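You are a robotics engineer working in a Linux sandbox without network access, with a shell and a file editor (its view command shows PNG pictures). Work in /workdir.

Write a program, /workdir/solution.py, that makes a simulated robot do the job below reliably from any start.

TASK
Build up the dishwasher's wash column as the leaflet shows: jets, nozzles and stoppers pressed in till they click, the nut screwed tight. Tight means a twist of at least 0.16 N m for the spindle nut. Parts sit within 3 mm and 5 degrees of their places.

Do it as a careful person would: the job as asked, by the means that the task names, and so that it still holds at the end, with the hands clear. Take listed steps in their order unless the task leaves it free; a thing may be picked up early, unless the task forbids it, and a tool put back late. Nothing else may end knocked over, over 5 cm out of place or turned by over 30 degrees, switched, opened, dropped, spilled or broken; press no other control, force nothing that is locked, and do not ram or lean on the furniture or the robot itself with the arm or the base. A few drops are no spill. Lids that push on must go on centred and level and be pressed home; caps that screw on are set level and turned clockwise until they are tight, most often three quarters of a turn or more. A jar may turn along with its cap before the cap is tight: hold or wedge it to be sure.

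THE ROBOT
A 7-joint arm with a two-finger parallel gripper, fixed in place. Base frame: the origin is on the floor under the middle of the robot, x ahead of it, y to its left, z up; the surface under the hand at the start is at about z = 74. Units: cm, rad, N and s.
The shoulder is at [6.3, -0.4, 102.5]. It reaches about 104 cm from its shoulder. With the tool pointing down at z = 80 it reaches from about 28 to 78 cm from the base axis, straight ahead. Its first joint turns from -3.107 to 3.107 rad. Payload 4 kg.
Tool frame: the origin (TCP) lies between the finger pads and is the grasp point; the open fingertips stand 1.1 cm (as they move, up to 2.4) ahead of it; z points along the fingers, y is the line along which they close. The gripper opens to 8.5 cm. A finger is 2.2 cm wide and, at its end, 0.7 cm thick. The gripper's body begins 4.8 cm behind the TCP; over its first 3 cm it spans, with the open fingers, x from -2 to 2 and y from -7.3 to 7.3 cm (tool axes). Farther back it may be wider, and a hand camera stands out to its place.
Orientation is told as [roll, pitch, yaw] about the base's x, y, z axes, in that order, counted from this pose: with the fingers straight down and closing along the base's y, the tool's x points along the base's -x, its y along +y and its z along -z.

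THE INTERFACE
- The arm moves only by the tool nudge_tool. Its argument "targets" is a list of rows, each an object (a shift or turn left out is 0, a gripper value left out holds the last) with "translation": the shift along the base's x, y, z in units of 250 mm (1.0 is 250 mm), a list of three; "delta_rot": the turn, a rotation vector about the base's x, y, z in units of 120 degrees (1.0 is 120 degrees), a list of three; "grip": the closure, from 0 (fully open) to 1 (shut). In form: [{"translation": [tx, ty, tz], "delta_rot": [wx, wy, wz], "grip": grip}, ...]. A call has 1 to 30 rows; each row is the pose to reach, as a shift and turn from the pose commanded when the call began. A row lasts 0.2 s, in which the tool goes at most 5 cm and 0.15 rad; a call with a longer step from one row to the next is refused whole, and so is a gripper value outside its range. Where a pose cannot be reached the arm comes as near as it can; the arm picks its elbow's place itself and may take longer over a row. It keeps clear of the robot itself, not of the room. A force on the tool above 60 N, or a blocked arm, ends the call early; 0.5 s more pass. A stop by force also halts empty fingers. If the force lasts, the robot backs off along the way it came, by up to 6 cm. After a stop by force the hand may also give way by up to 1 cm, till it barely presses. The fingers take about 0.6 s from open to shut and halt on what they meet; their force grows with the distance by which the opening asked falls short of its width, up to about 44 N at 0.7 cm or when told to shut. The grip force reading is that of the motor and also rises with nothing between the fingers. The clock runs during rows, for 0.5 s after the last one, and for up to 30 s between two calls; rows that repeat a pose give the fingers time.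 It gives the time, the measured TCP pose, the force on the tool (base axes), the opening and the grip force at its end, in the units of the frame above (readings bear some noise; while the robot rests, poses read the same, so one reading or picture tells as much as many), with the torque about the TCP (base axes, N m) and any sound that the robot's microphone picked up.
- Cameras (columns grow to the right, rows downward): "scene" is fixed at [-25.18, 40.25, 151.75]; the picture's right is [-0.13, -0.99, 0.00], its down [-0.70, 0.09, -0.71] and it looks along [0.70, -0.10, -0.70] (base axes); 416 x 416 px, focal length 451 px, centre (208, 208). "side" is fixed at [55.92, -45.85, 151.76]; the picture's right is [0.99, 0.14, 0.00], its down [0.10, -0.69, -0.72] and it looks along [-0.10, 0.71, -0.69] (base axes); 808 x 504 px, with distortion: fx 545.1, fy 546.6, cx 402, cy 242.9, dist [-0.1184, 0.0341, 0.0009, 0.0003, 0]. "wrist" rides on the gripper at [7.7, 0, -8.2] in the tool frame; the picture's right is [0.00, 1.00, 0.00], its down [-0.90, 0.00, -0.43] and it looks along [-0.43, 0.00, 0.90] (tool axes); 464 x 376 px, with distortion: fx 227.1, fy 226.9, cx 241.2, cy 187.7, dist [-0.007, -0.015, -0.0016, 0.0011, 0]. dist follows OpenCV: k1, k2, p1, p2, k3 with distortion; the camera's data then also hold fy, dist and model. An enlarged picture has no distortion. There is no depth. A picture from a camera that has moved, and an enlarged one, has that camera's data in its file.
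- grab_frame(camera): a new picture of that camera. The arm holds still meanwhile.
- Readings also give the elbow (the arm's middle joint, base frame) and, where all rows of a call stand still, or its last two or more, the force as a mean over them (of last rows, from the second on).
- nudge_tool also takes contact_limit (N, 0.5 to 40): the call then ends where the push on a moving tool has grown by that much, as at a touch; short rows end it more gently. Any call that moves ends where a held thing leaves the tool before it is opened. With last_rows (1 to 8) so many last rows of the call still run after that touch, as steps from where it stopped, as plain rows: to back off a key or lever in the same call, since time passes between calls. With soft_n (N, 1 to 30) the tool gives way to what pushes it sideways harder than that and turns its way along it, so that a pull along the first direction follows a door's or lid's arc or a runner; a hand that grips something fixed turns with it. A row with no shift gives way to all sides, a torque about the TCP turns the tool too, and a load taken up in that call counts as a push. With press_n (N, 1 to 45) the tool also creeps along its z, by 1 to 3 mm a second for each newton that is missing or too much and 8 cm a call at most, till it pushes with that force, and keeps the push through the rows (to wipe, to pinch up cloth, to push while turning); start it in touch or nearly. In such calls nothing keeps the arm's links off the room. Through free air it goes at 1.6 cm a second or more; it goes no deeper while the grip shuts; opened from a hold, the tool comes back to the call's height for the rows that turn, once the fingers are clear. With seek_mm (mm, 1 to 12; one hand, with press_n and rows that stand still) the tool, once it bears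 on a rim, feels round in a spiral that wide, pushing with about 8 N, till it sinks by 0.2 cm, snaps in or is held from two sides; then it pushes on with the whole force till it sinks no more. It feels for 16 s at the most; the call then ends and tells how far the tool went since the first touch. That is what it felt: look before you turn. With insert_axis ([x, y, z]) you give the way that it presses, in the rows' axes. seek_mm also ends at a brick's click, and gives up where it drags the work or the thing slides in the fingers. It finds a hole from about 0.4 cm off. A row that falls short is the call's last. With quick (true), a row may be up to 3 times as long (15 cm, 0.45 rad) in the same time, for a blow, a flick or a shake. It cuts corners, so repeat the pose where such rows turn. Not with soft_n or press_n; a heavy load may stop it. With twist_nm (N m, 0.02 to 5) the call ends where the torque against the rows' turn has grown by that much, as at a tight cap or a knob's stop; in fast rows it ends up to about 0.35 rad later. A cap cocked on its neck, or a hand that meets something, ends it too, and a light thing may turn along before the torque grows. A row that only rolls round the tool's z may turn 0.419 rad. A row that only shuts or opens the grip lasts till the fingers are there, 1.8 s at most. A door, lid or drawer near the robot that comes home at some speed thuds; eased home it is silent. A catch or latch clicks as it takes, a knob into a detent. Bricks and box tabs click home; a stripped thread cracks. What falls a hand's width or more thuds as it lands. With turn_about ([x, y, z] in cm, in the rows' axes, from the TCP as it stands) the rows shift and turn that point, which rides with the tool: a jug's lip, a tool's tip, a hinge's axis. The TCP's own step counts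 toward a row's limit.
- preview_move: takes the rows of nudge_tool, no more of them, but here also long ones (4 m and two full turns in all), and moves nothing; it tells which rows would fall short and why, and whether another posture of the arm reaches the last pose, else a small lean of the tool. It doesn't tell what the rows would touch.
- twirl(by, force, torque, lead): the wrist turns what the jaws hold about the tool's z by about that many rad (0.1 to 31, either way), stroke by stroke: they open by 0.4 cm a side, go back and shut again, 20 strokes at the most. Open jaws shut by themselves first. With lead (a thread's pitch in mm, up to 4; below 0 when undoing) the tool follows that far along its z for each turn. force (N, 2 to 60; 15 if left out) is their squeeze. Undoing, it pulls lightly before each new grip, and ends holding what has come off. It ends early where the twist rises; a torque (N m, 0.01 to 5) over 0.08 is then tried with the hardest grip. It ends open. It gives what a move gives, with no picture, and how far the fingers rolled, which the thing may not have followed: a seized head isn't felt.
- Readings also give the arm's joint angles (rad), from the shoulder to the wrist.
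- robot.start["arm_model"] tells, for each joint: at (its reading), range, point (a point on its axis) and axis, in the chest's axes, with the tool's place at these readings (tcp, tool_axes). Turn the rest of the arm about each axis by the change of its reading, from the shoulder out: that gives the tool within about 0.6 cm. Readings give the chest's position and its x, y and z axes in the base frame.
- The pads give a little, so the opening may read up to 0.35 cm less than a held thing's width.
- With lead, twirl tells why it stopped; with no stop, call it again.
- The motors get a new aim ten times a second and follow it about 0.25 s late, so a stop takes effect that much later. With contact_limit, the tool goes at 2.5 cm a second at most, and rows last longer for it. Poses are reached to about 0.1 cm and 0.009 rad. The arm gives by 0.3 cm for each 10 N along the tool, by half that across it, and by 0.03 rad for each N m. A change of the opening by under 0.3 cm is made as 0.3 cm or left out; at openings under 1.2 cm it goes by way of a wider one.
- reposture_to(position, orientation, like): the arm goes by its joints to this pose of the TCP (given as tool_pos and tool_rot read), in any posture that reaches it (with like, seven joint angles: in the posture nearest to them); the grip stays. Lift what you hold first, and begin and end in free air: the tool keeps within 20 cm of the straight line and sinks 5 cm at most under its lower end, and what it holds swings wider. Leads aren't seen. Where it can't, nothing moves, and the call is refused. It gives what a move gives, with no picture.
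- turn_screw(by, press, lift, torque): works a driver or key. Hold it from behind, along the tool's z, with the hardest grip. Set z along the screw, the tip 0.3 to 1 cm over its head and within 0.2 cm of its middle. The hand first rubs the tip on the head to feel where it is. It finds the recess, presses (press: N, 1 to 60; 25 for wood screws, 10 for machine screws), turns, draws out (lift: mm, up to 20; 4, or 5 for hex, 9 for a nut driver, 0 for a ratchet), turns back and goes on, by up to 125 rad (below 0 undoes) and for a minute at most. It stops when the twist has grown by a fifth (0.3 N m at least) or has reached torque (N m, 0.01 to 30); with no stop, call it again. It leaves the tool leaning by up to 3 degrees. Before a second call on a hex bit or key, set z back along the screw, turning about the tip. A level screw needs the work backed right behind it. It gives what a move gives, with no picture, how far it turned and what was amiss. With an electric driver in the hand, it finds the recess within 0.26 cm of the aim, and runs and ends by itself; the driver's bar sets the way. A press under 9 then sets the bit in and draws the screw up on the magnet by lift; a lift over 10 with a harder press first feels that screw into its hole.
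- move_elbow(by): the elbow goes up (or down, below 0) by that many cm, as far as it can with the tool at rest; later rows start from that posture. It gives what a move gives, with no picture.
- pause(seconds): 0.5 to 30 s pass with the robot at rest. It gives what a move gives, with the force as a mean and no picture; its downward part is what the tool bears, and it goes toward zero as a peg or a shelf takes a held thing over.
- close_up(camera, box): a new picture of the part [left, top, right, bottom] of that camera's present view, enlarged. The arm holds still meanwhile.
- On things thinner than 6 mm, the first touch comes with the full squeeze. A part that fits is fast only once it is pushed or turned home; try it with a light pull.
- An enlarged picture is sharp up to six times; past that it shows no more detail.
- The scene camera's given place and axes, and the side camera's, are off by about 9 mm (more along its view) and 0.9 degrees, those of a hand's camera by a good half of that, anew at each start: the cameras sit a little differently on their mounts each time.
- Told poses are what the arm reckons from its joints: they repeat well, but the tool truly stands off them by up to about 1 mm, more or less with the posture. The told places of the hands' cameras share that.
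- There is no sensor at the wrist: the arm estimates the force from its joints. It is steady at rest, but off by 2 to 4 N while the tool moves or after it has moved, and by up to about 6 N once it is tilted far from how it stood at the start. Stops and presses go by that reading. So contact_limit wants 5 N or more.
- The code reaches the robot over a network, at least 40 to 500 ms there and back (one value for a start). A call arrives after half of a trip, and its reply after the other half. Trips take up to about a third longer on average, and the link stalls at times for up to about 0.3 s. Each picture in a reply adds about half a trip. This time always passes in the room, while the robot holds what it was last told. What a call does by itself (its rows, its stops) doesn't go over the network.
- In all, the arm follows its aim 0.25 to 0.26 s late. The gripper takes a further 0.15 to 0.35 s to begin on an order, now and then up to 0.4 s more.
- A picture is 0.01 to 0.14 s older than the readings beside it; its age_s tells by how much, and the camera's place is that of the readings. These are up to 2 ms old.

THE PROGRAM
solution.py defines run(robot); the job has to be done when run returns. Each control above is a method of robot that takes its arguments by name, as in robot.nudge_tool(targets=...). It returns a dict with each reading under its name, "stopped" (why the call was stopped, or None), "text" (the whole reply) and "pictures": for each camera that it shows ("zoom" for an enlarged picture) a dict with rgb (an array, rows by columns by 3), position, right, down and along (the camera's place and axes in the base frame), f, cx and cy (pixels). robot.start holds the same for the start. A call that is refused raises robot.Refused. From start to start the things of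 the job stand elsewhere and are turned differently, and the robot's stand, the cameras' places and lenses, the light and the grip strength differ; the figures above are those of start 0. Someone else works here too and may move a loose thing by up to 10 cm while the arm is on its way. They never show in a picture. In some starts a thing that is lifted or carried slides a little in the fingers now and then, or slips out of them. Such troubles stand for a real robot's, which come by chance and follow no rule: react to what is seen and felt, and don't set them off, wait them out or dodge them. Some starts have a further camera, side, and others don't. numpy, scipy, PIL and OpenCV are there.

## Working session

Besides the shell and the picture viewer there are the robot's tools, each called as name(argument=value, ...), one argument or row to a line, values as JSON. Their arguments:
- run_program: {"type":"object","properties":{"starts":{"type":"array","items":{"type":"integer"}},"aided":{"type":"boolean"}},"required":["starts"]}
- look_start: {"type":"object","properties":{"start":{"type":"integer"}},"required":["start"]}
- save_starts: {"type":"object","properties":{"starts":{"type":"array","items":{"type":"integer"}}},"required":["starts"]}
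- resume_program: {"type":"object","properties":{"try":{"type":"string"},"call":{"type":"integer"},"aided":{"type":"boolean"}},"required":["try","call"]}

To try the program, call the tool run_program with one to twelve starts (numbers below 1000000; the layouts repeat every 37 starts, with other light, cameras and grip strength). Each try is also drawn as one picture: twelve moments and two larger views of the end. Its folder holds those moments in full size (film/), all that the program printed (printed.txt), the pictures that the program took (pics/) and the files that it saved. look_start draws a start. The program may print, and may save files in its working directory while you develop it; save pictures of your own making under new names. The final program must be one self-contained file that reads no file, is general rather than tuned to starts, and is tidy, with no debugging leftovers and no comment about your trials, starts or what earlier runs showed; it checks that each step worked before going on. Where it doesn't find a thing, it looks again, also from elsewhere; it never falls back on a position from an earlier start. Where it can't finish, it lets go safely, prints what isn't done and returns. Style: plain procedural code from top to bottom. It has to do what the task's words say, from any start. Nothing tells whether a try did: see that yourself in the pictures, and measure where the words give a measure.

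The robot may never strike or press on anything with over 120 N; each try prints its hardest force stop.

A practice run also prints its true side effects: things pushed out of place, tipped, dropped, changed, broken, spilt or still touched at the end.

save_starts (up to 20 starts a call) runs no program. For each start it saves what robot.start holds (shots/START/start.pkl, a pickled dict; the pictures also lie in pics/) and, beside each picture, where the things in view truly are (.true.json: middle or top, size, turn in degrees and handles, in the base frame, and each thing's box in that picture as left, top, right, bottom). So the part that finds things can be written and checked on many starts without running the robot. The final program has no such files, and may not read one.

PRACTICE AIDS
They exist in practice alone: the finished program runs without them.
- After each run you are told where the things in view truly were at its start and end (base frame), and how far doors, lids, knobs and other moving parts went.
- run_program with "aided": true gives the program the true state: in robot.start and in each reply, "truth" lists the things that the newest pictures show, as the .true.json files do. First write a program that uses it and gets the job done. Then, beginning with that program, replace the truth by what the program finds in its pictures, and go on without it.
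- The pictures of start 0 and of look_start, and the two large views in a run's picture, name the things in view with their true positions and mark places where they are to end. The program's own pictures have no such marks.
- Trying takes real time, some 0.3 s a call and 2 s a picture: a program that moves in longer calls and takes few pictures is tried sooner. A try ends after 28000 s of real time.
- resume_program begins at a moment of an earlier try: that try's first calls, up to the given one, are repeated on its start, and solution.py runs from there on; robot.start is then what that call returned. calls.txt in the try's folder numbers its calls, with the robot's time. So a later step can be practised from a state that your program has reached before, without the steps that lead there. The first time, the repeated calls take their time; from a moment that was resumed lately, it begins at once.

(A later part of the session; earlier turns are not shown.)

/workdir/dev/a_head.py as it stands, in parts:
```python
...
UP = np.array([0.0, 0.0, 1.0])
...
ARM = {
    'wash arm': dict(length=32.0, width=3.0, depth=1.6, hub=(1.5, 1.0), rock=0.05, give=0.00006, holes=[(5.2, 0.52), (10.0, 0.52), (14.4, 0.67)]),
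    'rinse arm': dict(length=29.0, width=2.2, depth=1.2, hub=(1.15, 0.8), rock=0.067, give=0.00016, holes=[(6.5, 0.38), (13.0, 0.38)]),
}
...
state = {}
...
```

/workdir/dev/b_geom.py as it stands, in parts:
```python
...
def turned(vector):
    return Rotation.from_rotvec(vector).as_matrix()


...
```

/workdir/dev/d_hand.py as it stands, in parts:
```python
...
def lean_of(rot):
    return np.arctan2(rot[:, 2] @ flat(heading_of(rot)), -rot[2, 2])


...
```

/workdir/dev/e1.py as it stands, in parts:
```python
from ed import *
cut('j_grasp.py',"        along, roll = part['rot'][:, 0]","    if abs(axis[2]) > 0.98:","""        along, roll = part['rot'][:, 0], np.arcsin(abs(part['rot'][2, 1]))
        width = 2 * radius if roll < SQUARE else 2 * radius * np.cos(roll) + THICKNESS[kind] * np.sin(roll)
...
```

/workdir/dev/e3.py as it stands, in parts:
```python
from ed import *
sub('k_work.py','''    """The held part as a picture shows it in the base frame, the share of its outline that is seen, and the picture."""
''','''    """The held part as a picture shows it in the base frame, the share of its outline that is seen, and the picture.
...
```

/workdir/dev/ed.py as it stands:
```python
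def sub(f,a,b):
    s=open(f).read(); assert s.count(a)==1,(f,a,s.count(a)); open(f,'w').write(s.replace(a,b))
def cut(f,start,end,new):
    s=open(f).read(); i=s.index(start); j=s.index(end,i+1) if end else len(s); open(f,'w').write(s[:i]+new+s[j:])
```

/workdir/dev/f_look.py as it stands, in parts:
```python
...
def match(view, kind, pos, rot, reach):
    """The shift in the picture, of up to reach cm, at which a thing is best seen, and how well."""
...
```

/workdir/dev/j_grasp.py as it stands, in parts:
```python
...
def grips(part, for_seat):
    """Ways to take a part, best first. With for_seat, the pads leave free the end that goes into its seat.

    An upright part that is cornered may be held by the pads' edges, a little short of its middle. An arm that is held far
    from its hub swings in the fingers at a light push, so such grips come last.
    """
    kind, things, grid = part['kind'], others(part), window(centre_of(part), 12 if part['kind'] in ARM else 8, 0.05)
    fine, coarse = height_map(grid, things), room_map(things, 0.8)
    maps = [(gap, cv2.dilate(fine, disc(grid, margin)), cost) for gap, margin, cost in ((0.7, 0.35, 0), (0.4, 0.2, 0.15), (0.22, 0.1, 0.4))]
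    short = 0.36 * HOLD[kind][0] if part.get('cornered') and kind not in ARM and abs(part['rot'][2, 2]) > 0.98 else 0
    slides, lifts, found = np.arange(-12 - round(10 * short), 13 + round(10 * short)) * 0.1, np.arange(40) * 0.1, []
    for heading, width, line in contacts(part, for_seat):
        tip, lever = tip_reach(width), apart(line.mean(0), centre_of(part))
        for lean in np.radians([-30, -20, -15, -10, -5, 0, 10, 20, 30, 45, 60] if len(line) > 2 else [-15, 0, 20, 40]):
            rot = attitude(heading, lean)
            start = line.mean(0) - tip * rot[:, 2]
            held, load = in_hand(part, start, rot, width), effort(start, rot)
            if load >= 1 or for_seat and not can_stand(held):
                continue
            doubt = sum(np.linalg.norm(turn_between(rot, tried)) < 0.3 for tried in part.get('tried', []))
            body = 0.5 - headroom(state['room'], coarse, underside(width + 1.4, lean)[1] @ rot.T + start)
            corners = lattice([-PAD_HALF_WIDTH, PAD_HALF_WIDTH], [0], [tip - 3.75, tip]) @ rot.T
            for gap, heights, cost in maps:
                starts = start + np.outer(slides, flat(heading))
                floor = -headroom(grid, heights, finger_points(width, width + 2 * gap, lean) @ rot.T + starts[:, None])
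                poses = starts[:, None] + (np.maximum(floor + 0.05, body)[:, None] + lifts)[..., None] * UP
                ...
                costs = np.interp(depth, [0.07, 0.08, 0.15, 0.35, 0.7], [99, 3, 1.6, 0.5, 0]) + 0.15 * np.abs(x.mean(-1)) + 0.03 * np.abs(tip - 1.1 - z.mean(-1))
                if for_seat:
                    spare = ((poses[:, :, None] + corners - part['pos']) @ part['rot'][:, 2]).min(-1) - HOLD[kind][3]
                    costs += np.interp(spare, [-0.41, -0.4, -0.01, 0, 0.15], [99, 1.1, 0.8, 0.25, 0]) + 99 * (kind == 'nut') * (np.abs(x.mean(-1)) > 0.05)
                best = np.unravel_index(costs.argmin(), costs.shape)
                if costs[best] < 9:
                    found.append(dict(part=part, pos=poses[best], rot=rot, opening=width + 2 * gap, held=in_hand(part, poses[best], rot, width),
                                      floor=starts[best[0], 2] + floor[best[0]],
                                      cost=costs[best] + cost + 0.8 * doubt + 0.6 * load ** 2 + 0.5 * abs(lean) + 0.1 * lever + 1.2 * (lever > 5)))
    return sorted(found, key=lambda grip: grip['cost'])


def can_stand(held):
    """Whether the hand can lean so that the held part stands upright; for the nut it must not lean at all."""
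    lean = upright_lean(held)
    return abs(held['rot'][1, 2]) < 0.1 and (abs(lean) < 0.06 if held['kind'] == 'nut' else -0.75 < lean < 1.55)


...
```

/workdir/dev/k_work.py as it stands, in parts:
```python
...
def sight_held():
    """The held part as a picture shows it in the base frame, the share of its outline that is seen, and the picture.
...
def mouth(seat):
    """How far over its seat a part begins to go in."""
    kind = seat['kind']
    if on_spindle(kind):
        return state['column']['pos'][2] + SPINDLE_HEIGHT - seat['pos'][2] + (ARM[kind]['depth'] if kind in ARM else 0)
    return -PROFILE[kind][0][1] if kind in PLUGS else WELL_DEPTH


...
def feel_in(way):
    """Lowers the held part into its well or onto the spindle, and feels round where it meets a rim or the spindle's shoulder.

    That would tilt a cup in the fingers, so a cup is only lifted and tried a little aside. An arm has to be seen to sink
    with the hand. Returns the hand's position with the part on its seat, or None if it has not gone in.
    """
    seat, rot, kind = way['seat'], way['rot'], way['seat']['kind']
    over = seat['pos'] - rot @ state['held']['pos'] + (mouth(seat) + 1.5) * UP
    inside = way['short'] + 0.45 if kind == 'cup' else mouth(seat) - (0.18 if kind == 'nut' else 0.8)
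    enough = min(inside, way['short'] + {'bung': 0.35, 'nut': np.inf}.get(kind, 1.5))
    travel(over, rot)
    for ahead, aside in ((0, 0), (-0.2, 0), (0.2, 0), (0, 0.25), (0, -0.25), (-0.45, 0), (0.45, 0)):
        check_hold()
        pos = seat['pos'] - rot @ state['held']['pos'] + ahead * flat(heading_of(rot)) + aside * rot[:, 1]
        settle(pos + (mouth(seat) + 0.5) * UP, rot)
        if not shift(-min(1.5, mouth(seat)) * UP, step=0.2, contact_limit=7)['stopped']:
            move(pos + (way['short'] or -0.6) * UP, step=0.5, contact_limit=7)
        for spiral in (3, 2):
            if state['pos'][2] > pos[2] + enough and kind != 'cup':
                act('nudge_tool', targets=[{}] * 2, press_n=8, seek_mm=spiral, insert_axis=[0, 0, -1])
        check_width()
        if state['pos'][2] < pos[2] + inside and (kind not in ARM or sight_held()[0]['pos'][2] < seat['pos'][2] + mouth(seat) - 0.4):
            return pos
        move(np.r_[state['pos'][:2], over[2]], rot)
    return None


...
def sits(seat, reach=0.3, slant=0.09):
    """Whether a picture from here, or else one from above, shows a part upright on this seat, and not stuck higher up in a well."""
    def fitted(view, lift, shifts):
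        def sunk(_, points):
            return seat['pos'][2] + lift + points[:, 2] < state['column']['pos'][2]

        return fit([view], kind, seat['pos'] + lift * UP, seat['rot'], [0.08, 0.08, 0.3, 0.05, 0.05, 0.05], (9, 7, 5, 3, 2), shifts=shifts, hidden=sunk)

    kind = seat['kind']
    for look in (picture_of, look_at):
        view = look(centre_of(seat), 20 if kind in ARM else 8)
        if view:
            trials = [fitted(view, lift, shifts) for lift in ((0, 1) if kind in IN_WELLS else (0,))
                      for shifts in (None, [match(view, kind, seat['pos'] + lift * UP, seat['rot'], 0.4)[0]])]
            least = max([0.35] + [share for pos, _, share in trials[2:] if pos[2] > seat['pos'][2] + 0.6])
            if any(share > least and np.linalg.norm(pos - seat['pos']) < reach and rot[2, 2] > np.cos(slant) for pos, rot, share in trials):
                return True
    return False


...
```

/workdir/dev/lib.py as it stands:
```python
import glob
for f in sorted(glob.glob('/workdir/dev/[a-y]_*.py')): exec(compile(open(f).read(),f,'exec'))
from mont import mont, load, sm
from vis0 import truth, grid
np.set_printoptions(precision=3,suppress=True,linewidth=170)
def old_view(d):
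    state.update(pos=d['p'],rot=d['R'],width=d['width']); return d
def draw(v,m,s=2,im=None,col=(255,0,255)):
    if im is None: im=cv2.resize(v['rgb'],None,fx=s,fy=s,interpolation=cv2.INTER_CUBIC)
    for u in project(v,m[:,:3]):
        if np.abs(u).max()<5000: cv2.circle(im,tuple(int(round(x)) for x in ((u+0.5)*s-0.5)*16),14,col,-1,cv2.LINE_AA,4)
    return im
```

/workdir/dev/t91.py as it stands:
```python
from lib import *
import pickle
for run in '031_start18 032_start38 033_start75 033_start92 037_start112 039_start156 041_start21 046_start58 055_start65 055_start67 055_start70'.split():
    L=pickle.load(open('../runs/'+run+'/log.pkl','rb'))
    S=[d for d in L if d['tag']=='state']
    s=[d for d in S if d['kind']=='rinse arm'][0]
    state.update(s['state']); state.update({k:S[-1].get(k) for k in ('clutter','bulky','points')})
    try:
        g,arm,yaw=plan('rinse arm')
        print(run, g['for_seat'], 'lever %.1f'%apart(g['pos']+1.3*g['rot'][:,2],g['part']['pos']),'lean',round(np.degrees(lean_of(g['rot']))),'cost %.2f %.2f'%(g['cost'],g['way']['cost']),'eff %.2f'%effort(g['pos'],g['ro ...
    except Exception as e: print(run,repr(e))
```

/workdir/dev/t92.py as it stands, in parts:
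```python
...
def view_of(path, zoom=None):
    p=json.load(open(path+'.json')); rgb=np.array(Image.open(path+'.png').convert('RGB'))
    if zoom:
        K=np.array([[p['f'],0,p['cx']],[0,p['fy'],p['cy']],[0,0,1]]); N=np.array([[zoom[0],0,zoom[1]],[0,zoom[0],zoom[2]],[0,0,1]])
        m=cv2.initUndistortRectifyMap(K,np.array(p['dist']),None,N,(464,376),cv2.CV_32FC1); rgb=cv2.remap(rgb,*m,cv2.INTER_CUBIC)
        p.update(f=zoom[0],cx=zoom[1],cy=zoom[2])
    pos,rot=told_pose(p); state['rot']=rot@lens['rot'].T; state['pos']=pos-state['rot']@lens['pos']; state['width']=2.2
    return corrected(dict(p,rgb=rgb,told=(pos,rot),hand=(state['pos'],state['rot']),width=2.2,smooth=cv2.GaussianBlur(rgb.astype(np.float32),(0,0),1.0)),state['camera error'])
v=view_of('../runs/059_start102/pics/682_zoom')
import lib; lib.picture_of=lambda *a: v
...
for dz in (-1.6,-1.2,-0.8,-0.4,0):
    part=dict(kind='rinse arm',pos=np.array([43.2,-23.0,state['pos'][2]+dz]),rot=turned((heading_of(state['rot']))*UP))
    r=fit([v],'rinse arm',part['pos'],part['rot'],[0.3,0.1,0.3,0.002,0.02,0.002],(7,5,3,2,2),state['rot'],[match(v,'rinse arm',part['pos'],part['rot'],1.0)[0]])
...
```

View /workdir/m.png

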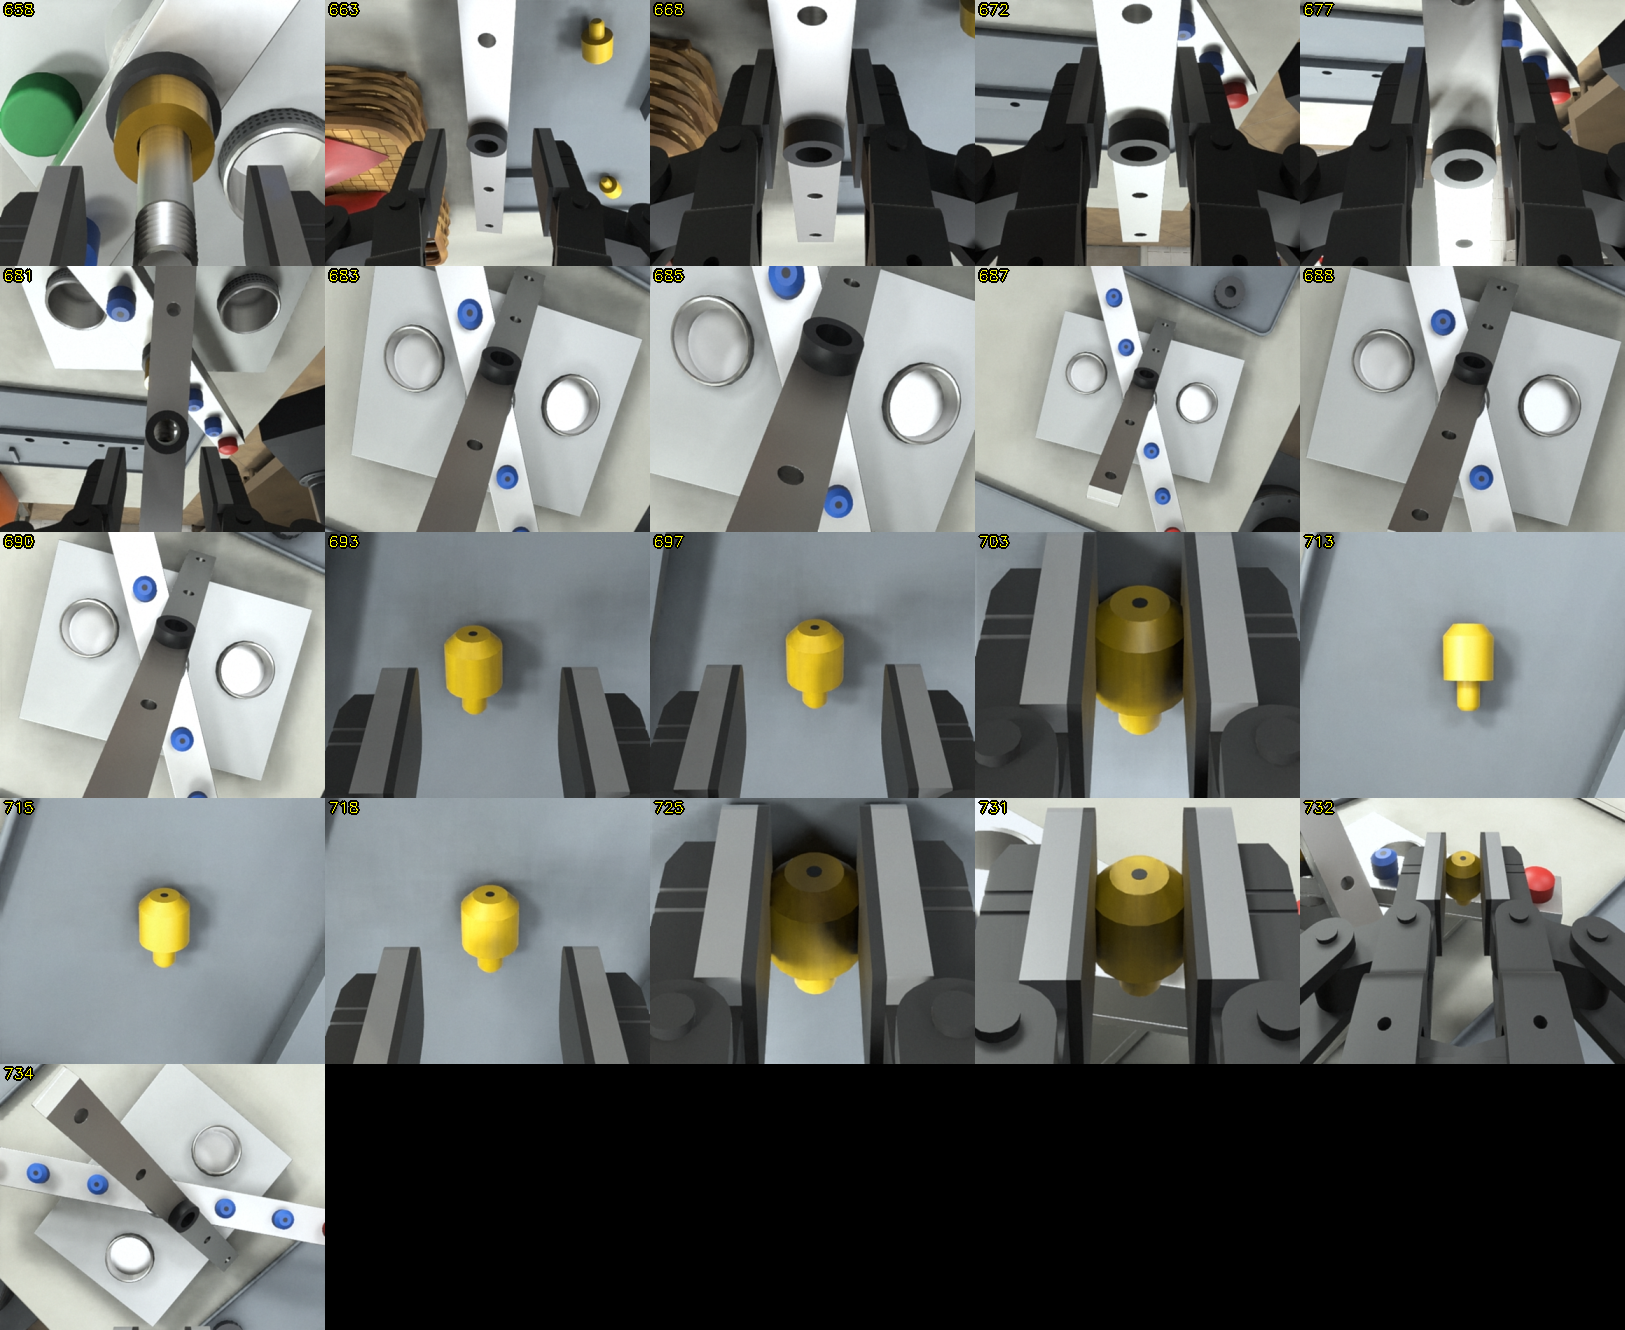

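```bash
cd /workdir/dev; sed -e 's#059_start102/pics/682_zoom#061_start186/pics/723_zoom#g' -e 's#np.array(\[43.2,-23.0,#np.array([47.3,18.85,#' t92.py | python3 -c "
import sys,re
s=sys.stdin.read()
s=re.sub(r'for v in \(lambda.*', \"for v in (lambda:view_of('../runs/061_start186/pics/723_zoom'),lambda:view_of('../runs/061_start186/pics/729_zoom')):\", s)
s=s.replace(\"    print('\\\\n',seen\",\"    print(state['pos'],np.degrees(lean_of(state['rot'])),'\\\\n',seen\")
open('t94.py','w').write(s)"; python3 t94.py; cd ..; python3 - <<'E'
import glob,re
for f in sorted(glob.glob('runs/0[3-5]*_start*/out.txt')):
    t=open(f).read()
    for sec in re.split(r'(?=MOUNT )',t):
        if not re.match(r'MOUNT \w+ arm',sec): continue
        m=re.findall(r'taken w \S+ held \[\s*(\S+).*?lean (\S+)',sec)
        if not m: continue
        x=float(m[-1][0])
        if abs(x)<2 and abs(float(m[-1][1]))<8: continue
        c=re.findall(r'feel_in 7 p (\[.*?\])',sec); k=re.findall(r'\n\s*(\d+) \d+    seek(.*?)(\[.*?\])',sec)
        print(f[5:-8],sec[6:10],x,m[-1][1],c,[(q[2],'sank' in q[1]) for q in k],re.findall(r'fed (.*?)sag',sec))
E
```

```text
[50.47  16.643 92.633] -20.274122905494497
-1.6 [46.944 19.511 90.514] 0.85087717
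-1.2 [46.952 19.506 90.519] 0.84210527
-0.8 [46.979 19.486 90.543] 0.88105726
-0.4 [47.429 18.931 91.513] 0.30788317
0 [47.563 18.676 92.169] 0.26726803
0.85 0.85 [50.47  16.643 92.633] -20.274122905494497 
 [46.915 19.53  90.494] 0.8546255 0.14647220343606066
0.19 0.28 0.19 0.15 0.20 0.40 0.46 0.54 0.62 0.60 0.17 0.21 0.17 0.24 0.18 0.20 0.23 [50.731 16.681 89.177] -31.221027257904947 
 [46.917 19.51  88.6  ] 0.6160078 10.395388021384404
031_start16 rins 3.48 1 ['[43.08, 31.04, 86.68]'] [] ['h 0.21 ']
031_start18 rins 7.05 -2 ['[41.79, 33.72, 86.56]'] [] ['h 0.02 ']
031_start41 wash -0.04 -32 ['[41.97, 38.32, 90.87]', '[41.81, 38.13, 90.86]'] [('[41.67, 38.22, 90.85]', False), ('[41.57, 38.52, 90.88]', False), ('[42.01, 37.72, 89.45]', True), ('[42.1, 37.62, 82.38]', True)] ['h -0.10 ']
031_start44 rins 3.48 1 ['[48.8, 27.78, 86.61]'] [] ['h 0.14 ']
031_start47 rins 0.38 -15 ['[53.32, 28.16, 89.76]'] [('[53.39, 28.2, 88.53]', True), ('[53.31, 28.32, 86.87]', True)] ['h 0.19 ']
031_start8 rins 0.27 -15 ['[42.75, 30.99, 88.53]'] [('[42.83, 30.87, 86.87]', True)] ['h 0.09 ']
032_start15 rins -0.41 10 ['[41.98, 23.71, 86.81]'] [] ['h 0.06 ']
032_start38 rins 7.03 2 ['[41.6, 23.0, 88.19]'] [('[41.51, 22.95, 87.7]', False)] ['h 1.39 ']
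032_start41 wash -0.02 -32 ['[41.84, 38.05, 90.81]'] [('[42.05, 37.69, 89.42]', True), ('[42.15, 37.63, 82.35]', True)] ['h -0.09 ']
032_start41 rins 3.38 1 ['[39.18, 35.99, 90.73]'] [('[39.09, 35.87, 89.19]', True), ('[39.1, 35.91, 86.39]', False)] ['h -0.10 ']
032_start74 rins -0.35 11 ['[47.82, 27.46, 86.86]'] [] ['h 0.03 ']
032_start77 rins 0.27 -15 ['[52.65, 29.36, 89.72]'] [('[52.49, 29.28, 88.54]', True), ('[52.52, 29.35, 86.85]', True)] ['h 0.11 ']
032_start79 rins -0.42 9 ['[53.87, 29.82, 88.27]'] [('[53.79, 29.71, 86.71]', True)] ['h 0.11 ']
032_start84 rins 0.31 -15 ['[53.29, 28.3, 89.76]'] [('[53.25, 28.18, 88.55]', True), ('[53.26, 28.19, 86.86]', True)] ['h 0.04 ']
032_start85 rins -0.46 31 ['[48.91, 38.28, 89.93]'] [('[48.79, 38.23, 87.09]', True)] ['h 0.03 ']
032_start86 rins -0.38 20 ['[58.63, 30.37, 88.31]'] [('[58.54, 30.3, 86.74]', True)] ['h 0.14 ']
033_start113 rins 3.38 0 ['[47.85, 41.39, 88.13]'] [('[47.9, 41.53, 86.46]', False)] ['h -0.05 ']
033_start78 wash 3.1 12 ['[43.84, 34.46, 89.56]'] [('[43.78, 34.34, 82.42]', True)] ['h -0.03 ']
033_start78 rins 3.45 0 ['[39.18, 35.9, 86.6]'] [] ['h 0.10 ']
033_start81 rins 3.48 0 ['[48.8, 27.83, 89.34]'] [('[48.79, 27.71, 86.46]', False)] ['h -0.13 ']
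033_start82 rins 0.39 -15 ['[42.76, 30.93, 90.19]'] [('[42.81, 30.94, 88.98]', True), ('[42.87, 31.0, 87.32]', True)] ['h 0.55 ']
033_start90 rins 3.35 1 ['[43.28, 31.08, 90.63]'] [('[43.23, 30.93, 86.34]', True)] ['h -0.18 ']
033_start92 rins 6.92 -1 ['[42.09, 34.0, 86.49]'] [] ['h -0.19 ']
033_start93 rins 0.36 -15 ['[49.47, -23.01, 86.77]'] [] ['h 0.11 ']
037_start111 rins -0.4 11 ['[47.79, 27.44, 86.82]'] [] ['h 0.02 ']
037_start112 rins 6.97 0 ['[41.64, 23.06, 89.22]'] [('[41.45, 22.72, 86.12]', False)] ['h -0.31 ']
037_start115 wash 3.29 12 ['[43.89, 34.24, 82.44]'] [] ['h -0.00 ']
037_start117 rins 3.49 0 ['[48.24, 34.62, 86.58]'] [] ['h 0.09 ']
037_start118 rins 3.48 1 ['[48.83, 27.6, 86.47]'] [] ['h 0.10 ']
037_start119 rins 0.2 -20 ['[42.87, 31.11, 89.72]'] [('[42.8, 30.99, 86.8]', True)] ['h 0.05 ']
037_start121 rins 0.29 -15 ['[53.35, 28.36, 90.97]'] [('[53.33, 28.02, 88.35]', True), ('[53.33, 28.09, 86.7]', True)] ['h 0.02 ']
037_start122 rins 3.42 1 ['[45.65, 38.61, 89.48]'] [('[45.65, 38.38, 86.6]', True)] ['h 0.05 ']
038_start123 rins -0.3 18 ['[58.67, 30.26, 86.8]'] [] ['h 0.10 ']
038_start124 rins 3.51 1 ['[48.84, 23.29, 89.23]'] [('[48.72, 23.31, 86.37]', False)] ['h -0.06 ']
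038_start126 rins -0.41 10 ['[42.13, 23.7, 89.51]'] [('[41.97, 23.68, 88.31]', True), ('[42.01, 23.71, 86.64]', True)] ['h 0.16 ']
038_start129 rins 3.68 0 ['[44.4, 36.05, 89.44]'] [('[44.42, 35.89, 86.5]', True)] ['h -0.00 ']
038_start130 rins -3.46 -1 ['[53.04, -23.06, 88.03]'] [('[53.02, -23.06, 86.34]', True)] ['h 0.07 ']
038_start149 rins -3.25 -15 ['[50.38, 16.54, 89.55]'] [('[50.3, 16.61, 86.65]', False)] ['h -0.00 ']
038_start151 rins -0.39 9 ['[52.67, 29.4, 86.72]'] [] ['h 0.08 ']
038_start153 rins 3.48 0 ['[51.4, 27.06, 86.52]'] [] ['h 0.14 ']
038_start162 rins 3.42 0 ['[43.7, 28.54, 86.58]'] [] ['h 0.13 ']
039_start127 rins 3.45 1 ['[43.21, 31.05, 86.43]'] [] ['h -0.06 ']
039_start152 wash 0.24 -32 [] [] ['h 2.15 ']
039_start154 rins 3.44 1 ['[48.22, 34.71, 88.0]'] [('[48.33, 34.53, 86.28]', True)] ['h -0.17 ']
039_start155 rins -0.35 9 ['[51.08, 30.45, 86.79]'] [] ['h -0.00 ']
039_start156 rins 7.03 2 ['[38.73, 25.06, 88.05]'] [('[38.68, 25.04, 86.11]', False)] ['h -0.21 ']
039_start158 rins 0.28 -15 ['[53.34, 28.38, 90.89]'] [('[53.22, 28.19, 88.26]', True), ('[53.31, 28.22, 86.61]', True)] ['h -0.14 ']
039_start159 rins -0.34 10 ['[49.34, 38.2, 89.58]'] [('[49.41, 38.15, 86.76]', True)] ['h 0.09 ']
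039_start161 rins 3.46 1 ['[48.72, 23.49, 89.23]'] [('[48.72, 23.36, 86.35]', True)] ['h -0.16 ']
041_start21 rins 7.0 -1 ['[46.39, 44.81, 86.39]'] [] ['h -0.04 ']
041_start22 rins 3.5 0 ['[53.7, 30.36, 86.44]'] [] ['h -0.01 ']
041_start24 rins 0.38 -10 ['[47.61, -14.12, 89.65]'] [('[47.6, -14.17, 86.8]', True)] ['h 0.09 ']
041_start25 wash 3.49 0 ['[45.2, -19.86, 82.2]'] [] ['h 0.03 ']
041_start25 rins 0.38 -15 ['[45.37, -23.3, 86.6]'] [] ['h 0.01 ']
041_start26 rins 0.28 -20 ['[55.88, 24.51, 86.68]'] [] ['h -0.00 ']
041_start28 rins -0.41 18 ['[43.2, -23.0, 86.82]'] [] ['h 0.10 ']
041_start29 rins 3.52 0 ['[43.2, -9.24, 86.58]'] [] ['h 0.13 ']
041_start31 rins -0.35 10 ['[49.17, 35.45, 88.06]'] [] ['h 1.37 ']
046_start197 rins -0.33 20 ['[58.56, 30.4, 89.32]'] [('[58.47, 30.25, 86.53]', True)] ['h -0.17 ']
046_start32 rins 3.45 1 ['[37.98, 29.31, 89.25]'] [('[37.93, 29.25, 86.38]', False)] ['h -0.13 ']
046_start58 rins 6.98 -0 ['[46.49, 44.82, 88.65]'] [('[46.35, 44.65, 88.31]', False), ('[46.39, 44.7, 88.26]', False)] ['h 1.88 ']
046_start61 rins -0.32 8 ['[47.78, -14.35, 89.44]'] [('[47.68, -14.39, 86.63]', True)] ['h -0.02 ']
046_start62 wash -3.84 -0 ['[45.66, -27.08, 89.2]'] [('[45.7, -27.08, 82.33]', True)] ['h 0.03 ']
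046_start64 rins 3.51 0 ['[45.63, 33.97, 86.59]'] [] ['h 0.01 ']
055_start59 rins -0.37 9 ['[53.23, 34.01, 88.24]'] [('[53.15, 33.94, 86.58]', True)] ['h -0.11 ']
055_start63 rins -0.29 30 ['[55.24, 24.87, 89.56]'] [('[55.32, 24.85, 86.77]', True)] ['h 0.01 ']
055_start65 rins 0.21 -12 ['[43.22, -23.02, 89.49]'] [('[43.12, -22.95, 86.68]', True)] ['h -0.06 ']
055_start66 rins 3.59 -0 ['[43.1, -9.26, 86.46]'] [] ['h 0.01 ']
055_start67 rins 3.48 1 ['[46.66, 34.15, 86.38]'] [] ['h -0.04 ']
055_start68 rins 3.5 -0 ['[46.34, 37.54, 86.4]'] [] ['h -0.10 ']
055_start69 rins 3.48 -0 ['[38.06, 29.27, 86.44]'] [] ['h -0.12 ']
055_start70 rins -3.42 -2 ['[52.58, -24.11, 86.47]'] [] ['h 0.03 ']
055_start99 wash -3.84 0 ['[45.74, -27.08, 89.25]'] [('[45.7, -27.03, 82.06]', True)] ['h -0.22 ']
055_start99 rins -3.42 0 ['[48.95, -23.11, 90.8]'] [('[48.71, -23.08, 86.5]', True)] ['h -0.07 ']
```

View /workdir/m.png

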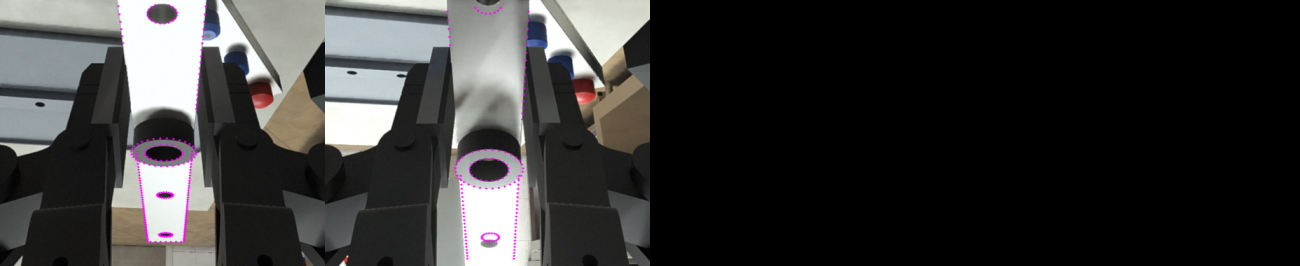

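```bash
cd /workdir/dev; python3 - <<'E'
from ed import sub
sub('k_work.py', """(kind not in ARM or sight_held()[0]['pos'][2] < seat['pos'][2] + mouth(seat) - 0.4):""", """(kind not in ARM or sight_held()[0]['rot'][2, 2] > np.cos(0.16)):""")
sub('k_work.py', """An arm has to be seen to sink
    with the hand. Returns""", """An arm has to be seen to
    have stayed level. Returns""")
sub('j_grasp.py', """An arm that is held far
    from its hub swings in the fingers at a light push, so such grips come last.
""", """An arm that is held
    beside its hub swings in the fingers if it meets the spindle's top, so it is then brought there only by an upright hand.
""")
sub('j_grasp.py', "if load >= 1 or for_seat and not can_stand(held):", "if load >= 1 or for_seat and (not can_stand(held) or lever > 2 and abs(lean) > 0.2):")
sub('j_grasp.py', "0.1 * lever + 1.2 * (lever > 5)", "0.1 * lever + 0.3 * (lever > 5)")
E
python3 t91.py; cd ..; grep -h "fit sits .* arm" runs/0[3-5]*/out.txt | awk '{k=$NF; if ($8>m[k NR-NR%2]) m[k NR-NR%2]=$8; print $5,$8}' | sort | uniq -c | sort -k3,3n | head -12
cat > dev/t95.py <<'E'
exec(open('t94.py').read().split("v=view_of(")[0])
import lib
state['column']=dict(kind='column',pos=np.array([47.3,18.85,77.0]),rot=turned(np.radians(-126)*UP))
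seat=dict(kind='rinse arm',pos=np.array([47.3,18.85,85.2]),rot=turned(np.radians(-36)*UP))
f0=lib.fit
def f1(*a,**k):
    r=f0(*a,**k); print('%.2f'%r[2],r[0]-seat['pos'],end=' '); return r
lib.fit=f1
for n in (735,740,742):
    v=view_of(f'../runs/061_start186/pics/{n}_zoom'); lib.picture_of=lambda *a:v; lib.look_at=lambda *a:None
    print(n,sits(seat))
E
cd dev; python3 t95.py
```

```text
031_start18 True lever 7.0 lean 0 cost 1.29 0.00 eff 0.00 None
032_start38 True lever 7.0 lean 0 cost 1.33 0.06 eff 0.07 None
033_start75 True lever 7.0 lean 0 cost 1.33 0.06 eff 0.05 None
033_start92 True lever 7.0 lean 0 cost 1.30 0.00 eff 0.00 None
037_start112 True lever 7.0 lean 0 cost 1.30 0.06 eff 0.06 None
039_start156 True lever 3.5 lean 0 cost 1.05 0.01 eff 0.00 None
041_start21 True lever 7.0 lean 0 cost 1.34 0.08 eff 0.03 None
046_start58 True lever 7.0 lean 0 cost 1.36 0.08 eff 0.05 None
055_start65 True lever 0.1 lean -15 cost 0.68 0.05 eff 0.38 None
055_start67 True lever 3.5 lean 0 cost 0.65 0.01 eff 0.00 None
055_start70 True lever 3.5 lean 0 cost 0.67 0.03 eff 0.13 None
      1 wash 0.61
      4 wash 0.67
      3 wash 0.68
      2 wash 0.69
      1 wash 0.70
      9 wash 0.71
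      4 rinse 0.72
     13 wash 0.72
      4 rinse 0.73
      8 wash 0.73
      4 rinse 0.74
     10 wash 0.74
0.35 [ 0.137  0.163 -0.088] 0.34 [ 0.15   0.156 -0.079] 735 True
0.15 [0.059 0.086 0.036] 0.19 [0.143 0.174 0.   ] 740 False
0.21 [ 0.025  0.111 -0.134] 0.34 [ 0.198  0.287 -0.239] 742 False
```

```bash
cd /workdir/dev; python3 - <<'E'
from ed import sub
sub('k_work.py', "least = max([0.35] + [share", "least = max([0.5 if kind in ARM else 0.35] + [share")
E
python3 t95.py; python3 unused.py; cd ..; cat dev/[a-y]_*.py > solution.py; python3 -m py_compile solution.py; diff final_v2.py solution.py; cp solution.py final_v3.py
```

```text
0.35 [ 0.137  0.163 -0.088] 0.34 [ 0.15   0.156 -0.079] 735 False
0.15 [0.059 0.086 0.036] 0.19 [0.143 0.174 0.   ] 740 False
0.21 [ 0.025  0.111 -0.134] 0.34 [ 0.198  0.287 -0.239] 742 False
stereo_points {'layer'}
undefined set()
2032 lines; longest 167
1216,1217c1216,1217
<     An upright part that is cornered may be held by the pads' edges, a little short of its middle. An arm that is held far
<     from its hub swings in the fingers at a light push, so such grips come last.
---
>     An upright part that is cornered may be held by the pads' edges, a little short of its middle. An arm that is held
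>     beside its hub swings in the fingers if it meets the spindle's top, so it is then brought there only by an upright hand.
1230c1230
<             if load >= 1 or for_seat and not can_stand(held):
---
>             if load >= 1 or for_seat and (not can_stand(held) or lever > 2 and abs(lean) > 0.2):
1251c1251
<                                       cost=costs[best] + cost + 0.8 * doubt + 0.6 * load ** 2 + 0.5 * abs(lean) + 0.1 * lever + 1.2 * (lever > 5)))
---
>                                       cost=costs[best] + cost + 0.8 * doubt + 0.6 * load ** 2 + 0.5 * abs(lean) + 0.1 * lever + 0.3 * (lever > 5)))
1739,1740c1739,1740
<     That would tilt a cup in the fingers, so a cup is only lifted and tried a little aside. An arm has to be seen to sink
<     with the hand. Returns the hand's position with the part on its seat, or None if it has not gone in.
---
>     That would tilt a cup in the fingers, so a cup is only lifted and tried a little aside. An arm has to be seen to
>     have stayed level. Returns the hand's position with the part on its seat, or None if it has not gone in.
1757c1757
<         if state['pos'][2] < pos[2] + inside and (kind not in ARM or sight_held()[0]['pos'][2] < seat['pos'][2] + mouth(seat) - 0.4):
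---
>         if state['pos'][2] < pos[2] + inside and (kind not in ARM or sight_held()[0]['rot'][2, 2] > np.cos(0.16)):
1821c1821
<             least = max([0.35] + [share for pos, _, share in trials[2:] if pos[2] > seat['pos'][2] + 0.6])
---
>             least = max([0.5 if kind in ARM else 0.35] + [share for pos, _, share in trials[2:] if pos[2] > seat['pos'][2] + 0.6])
```

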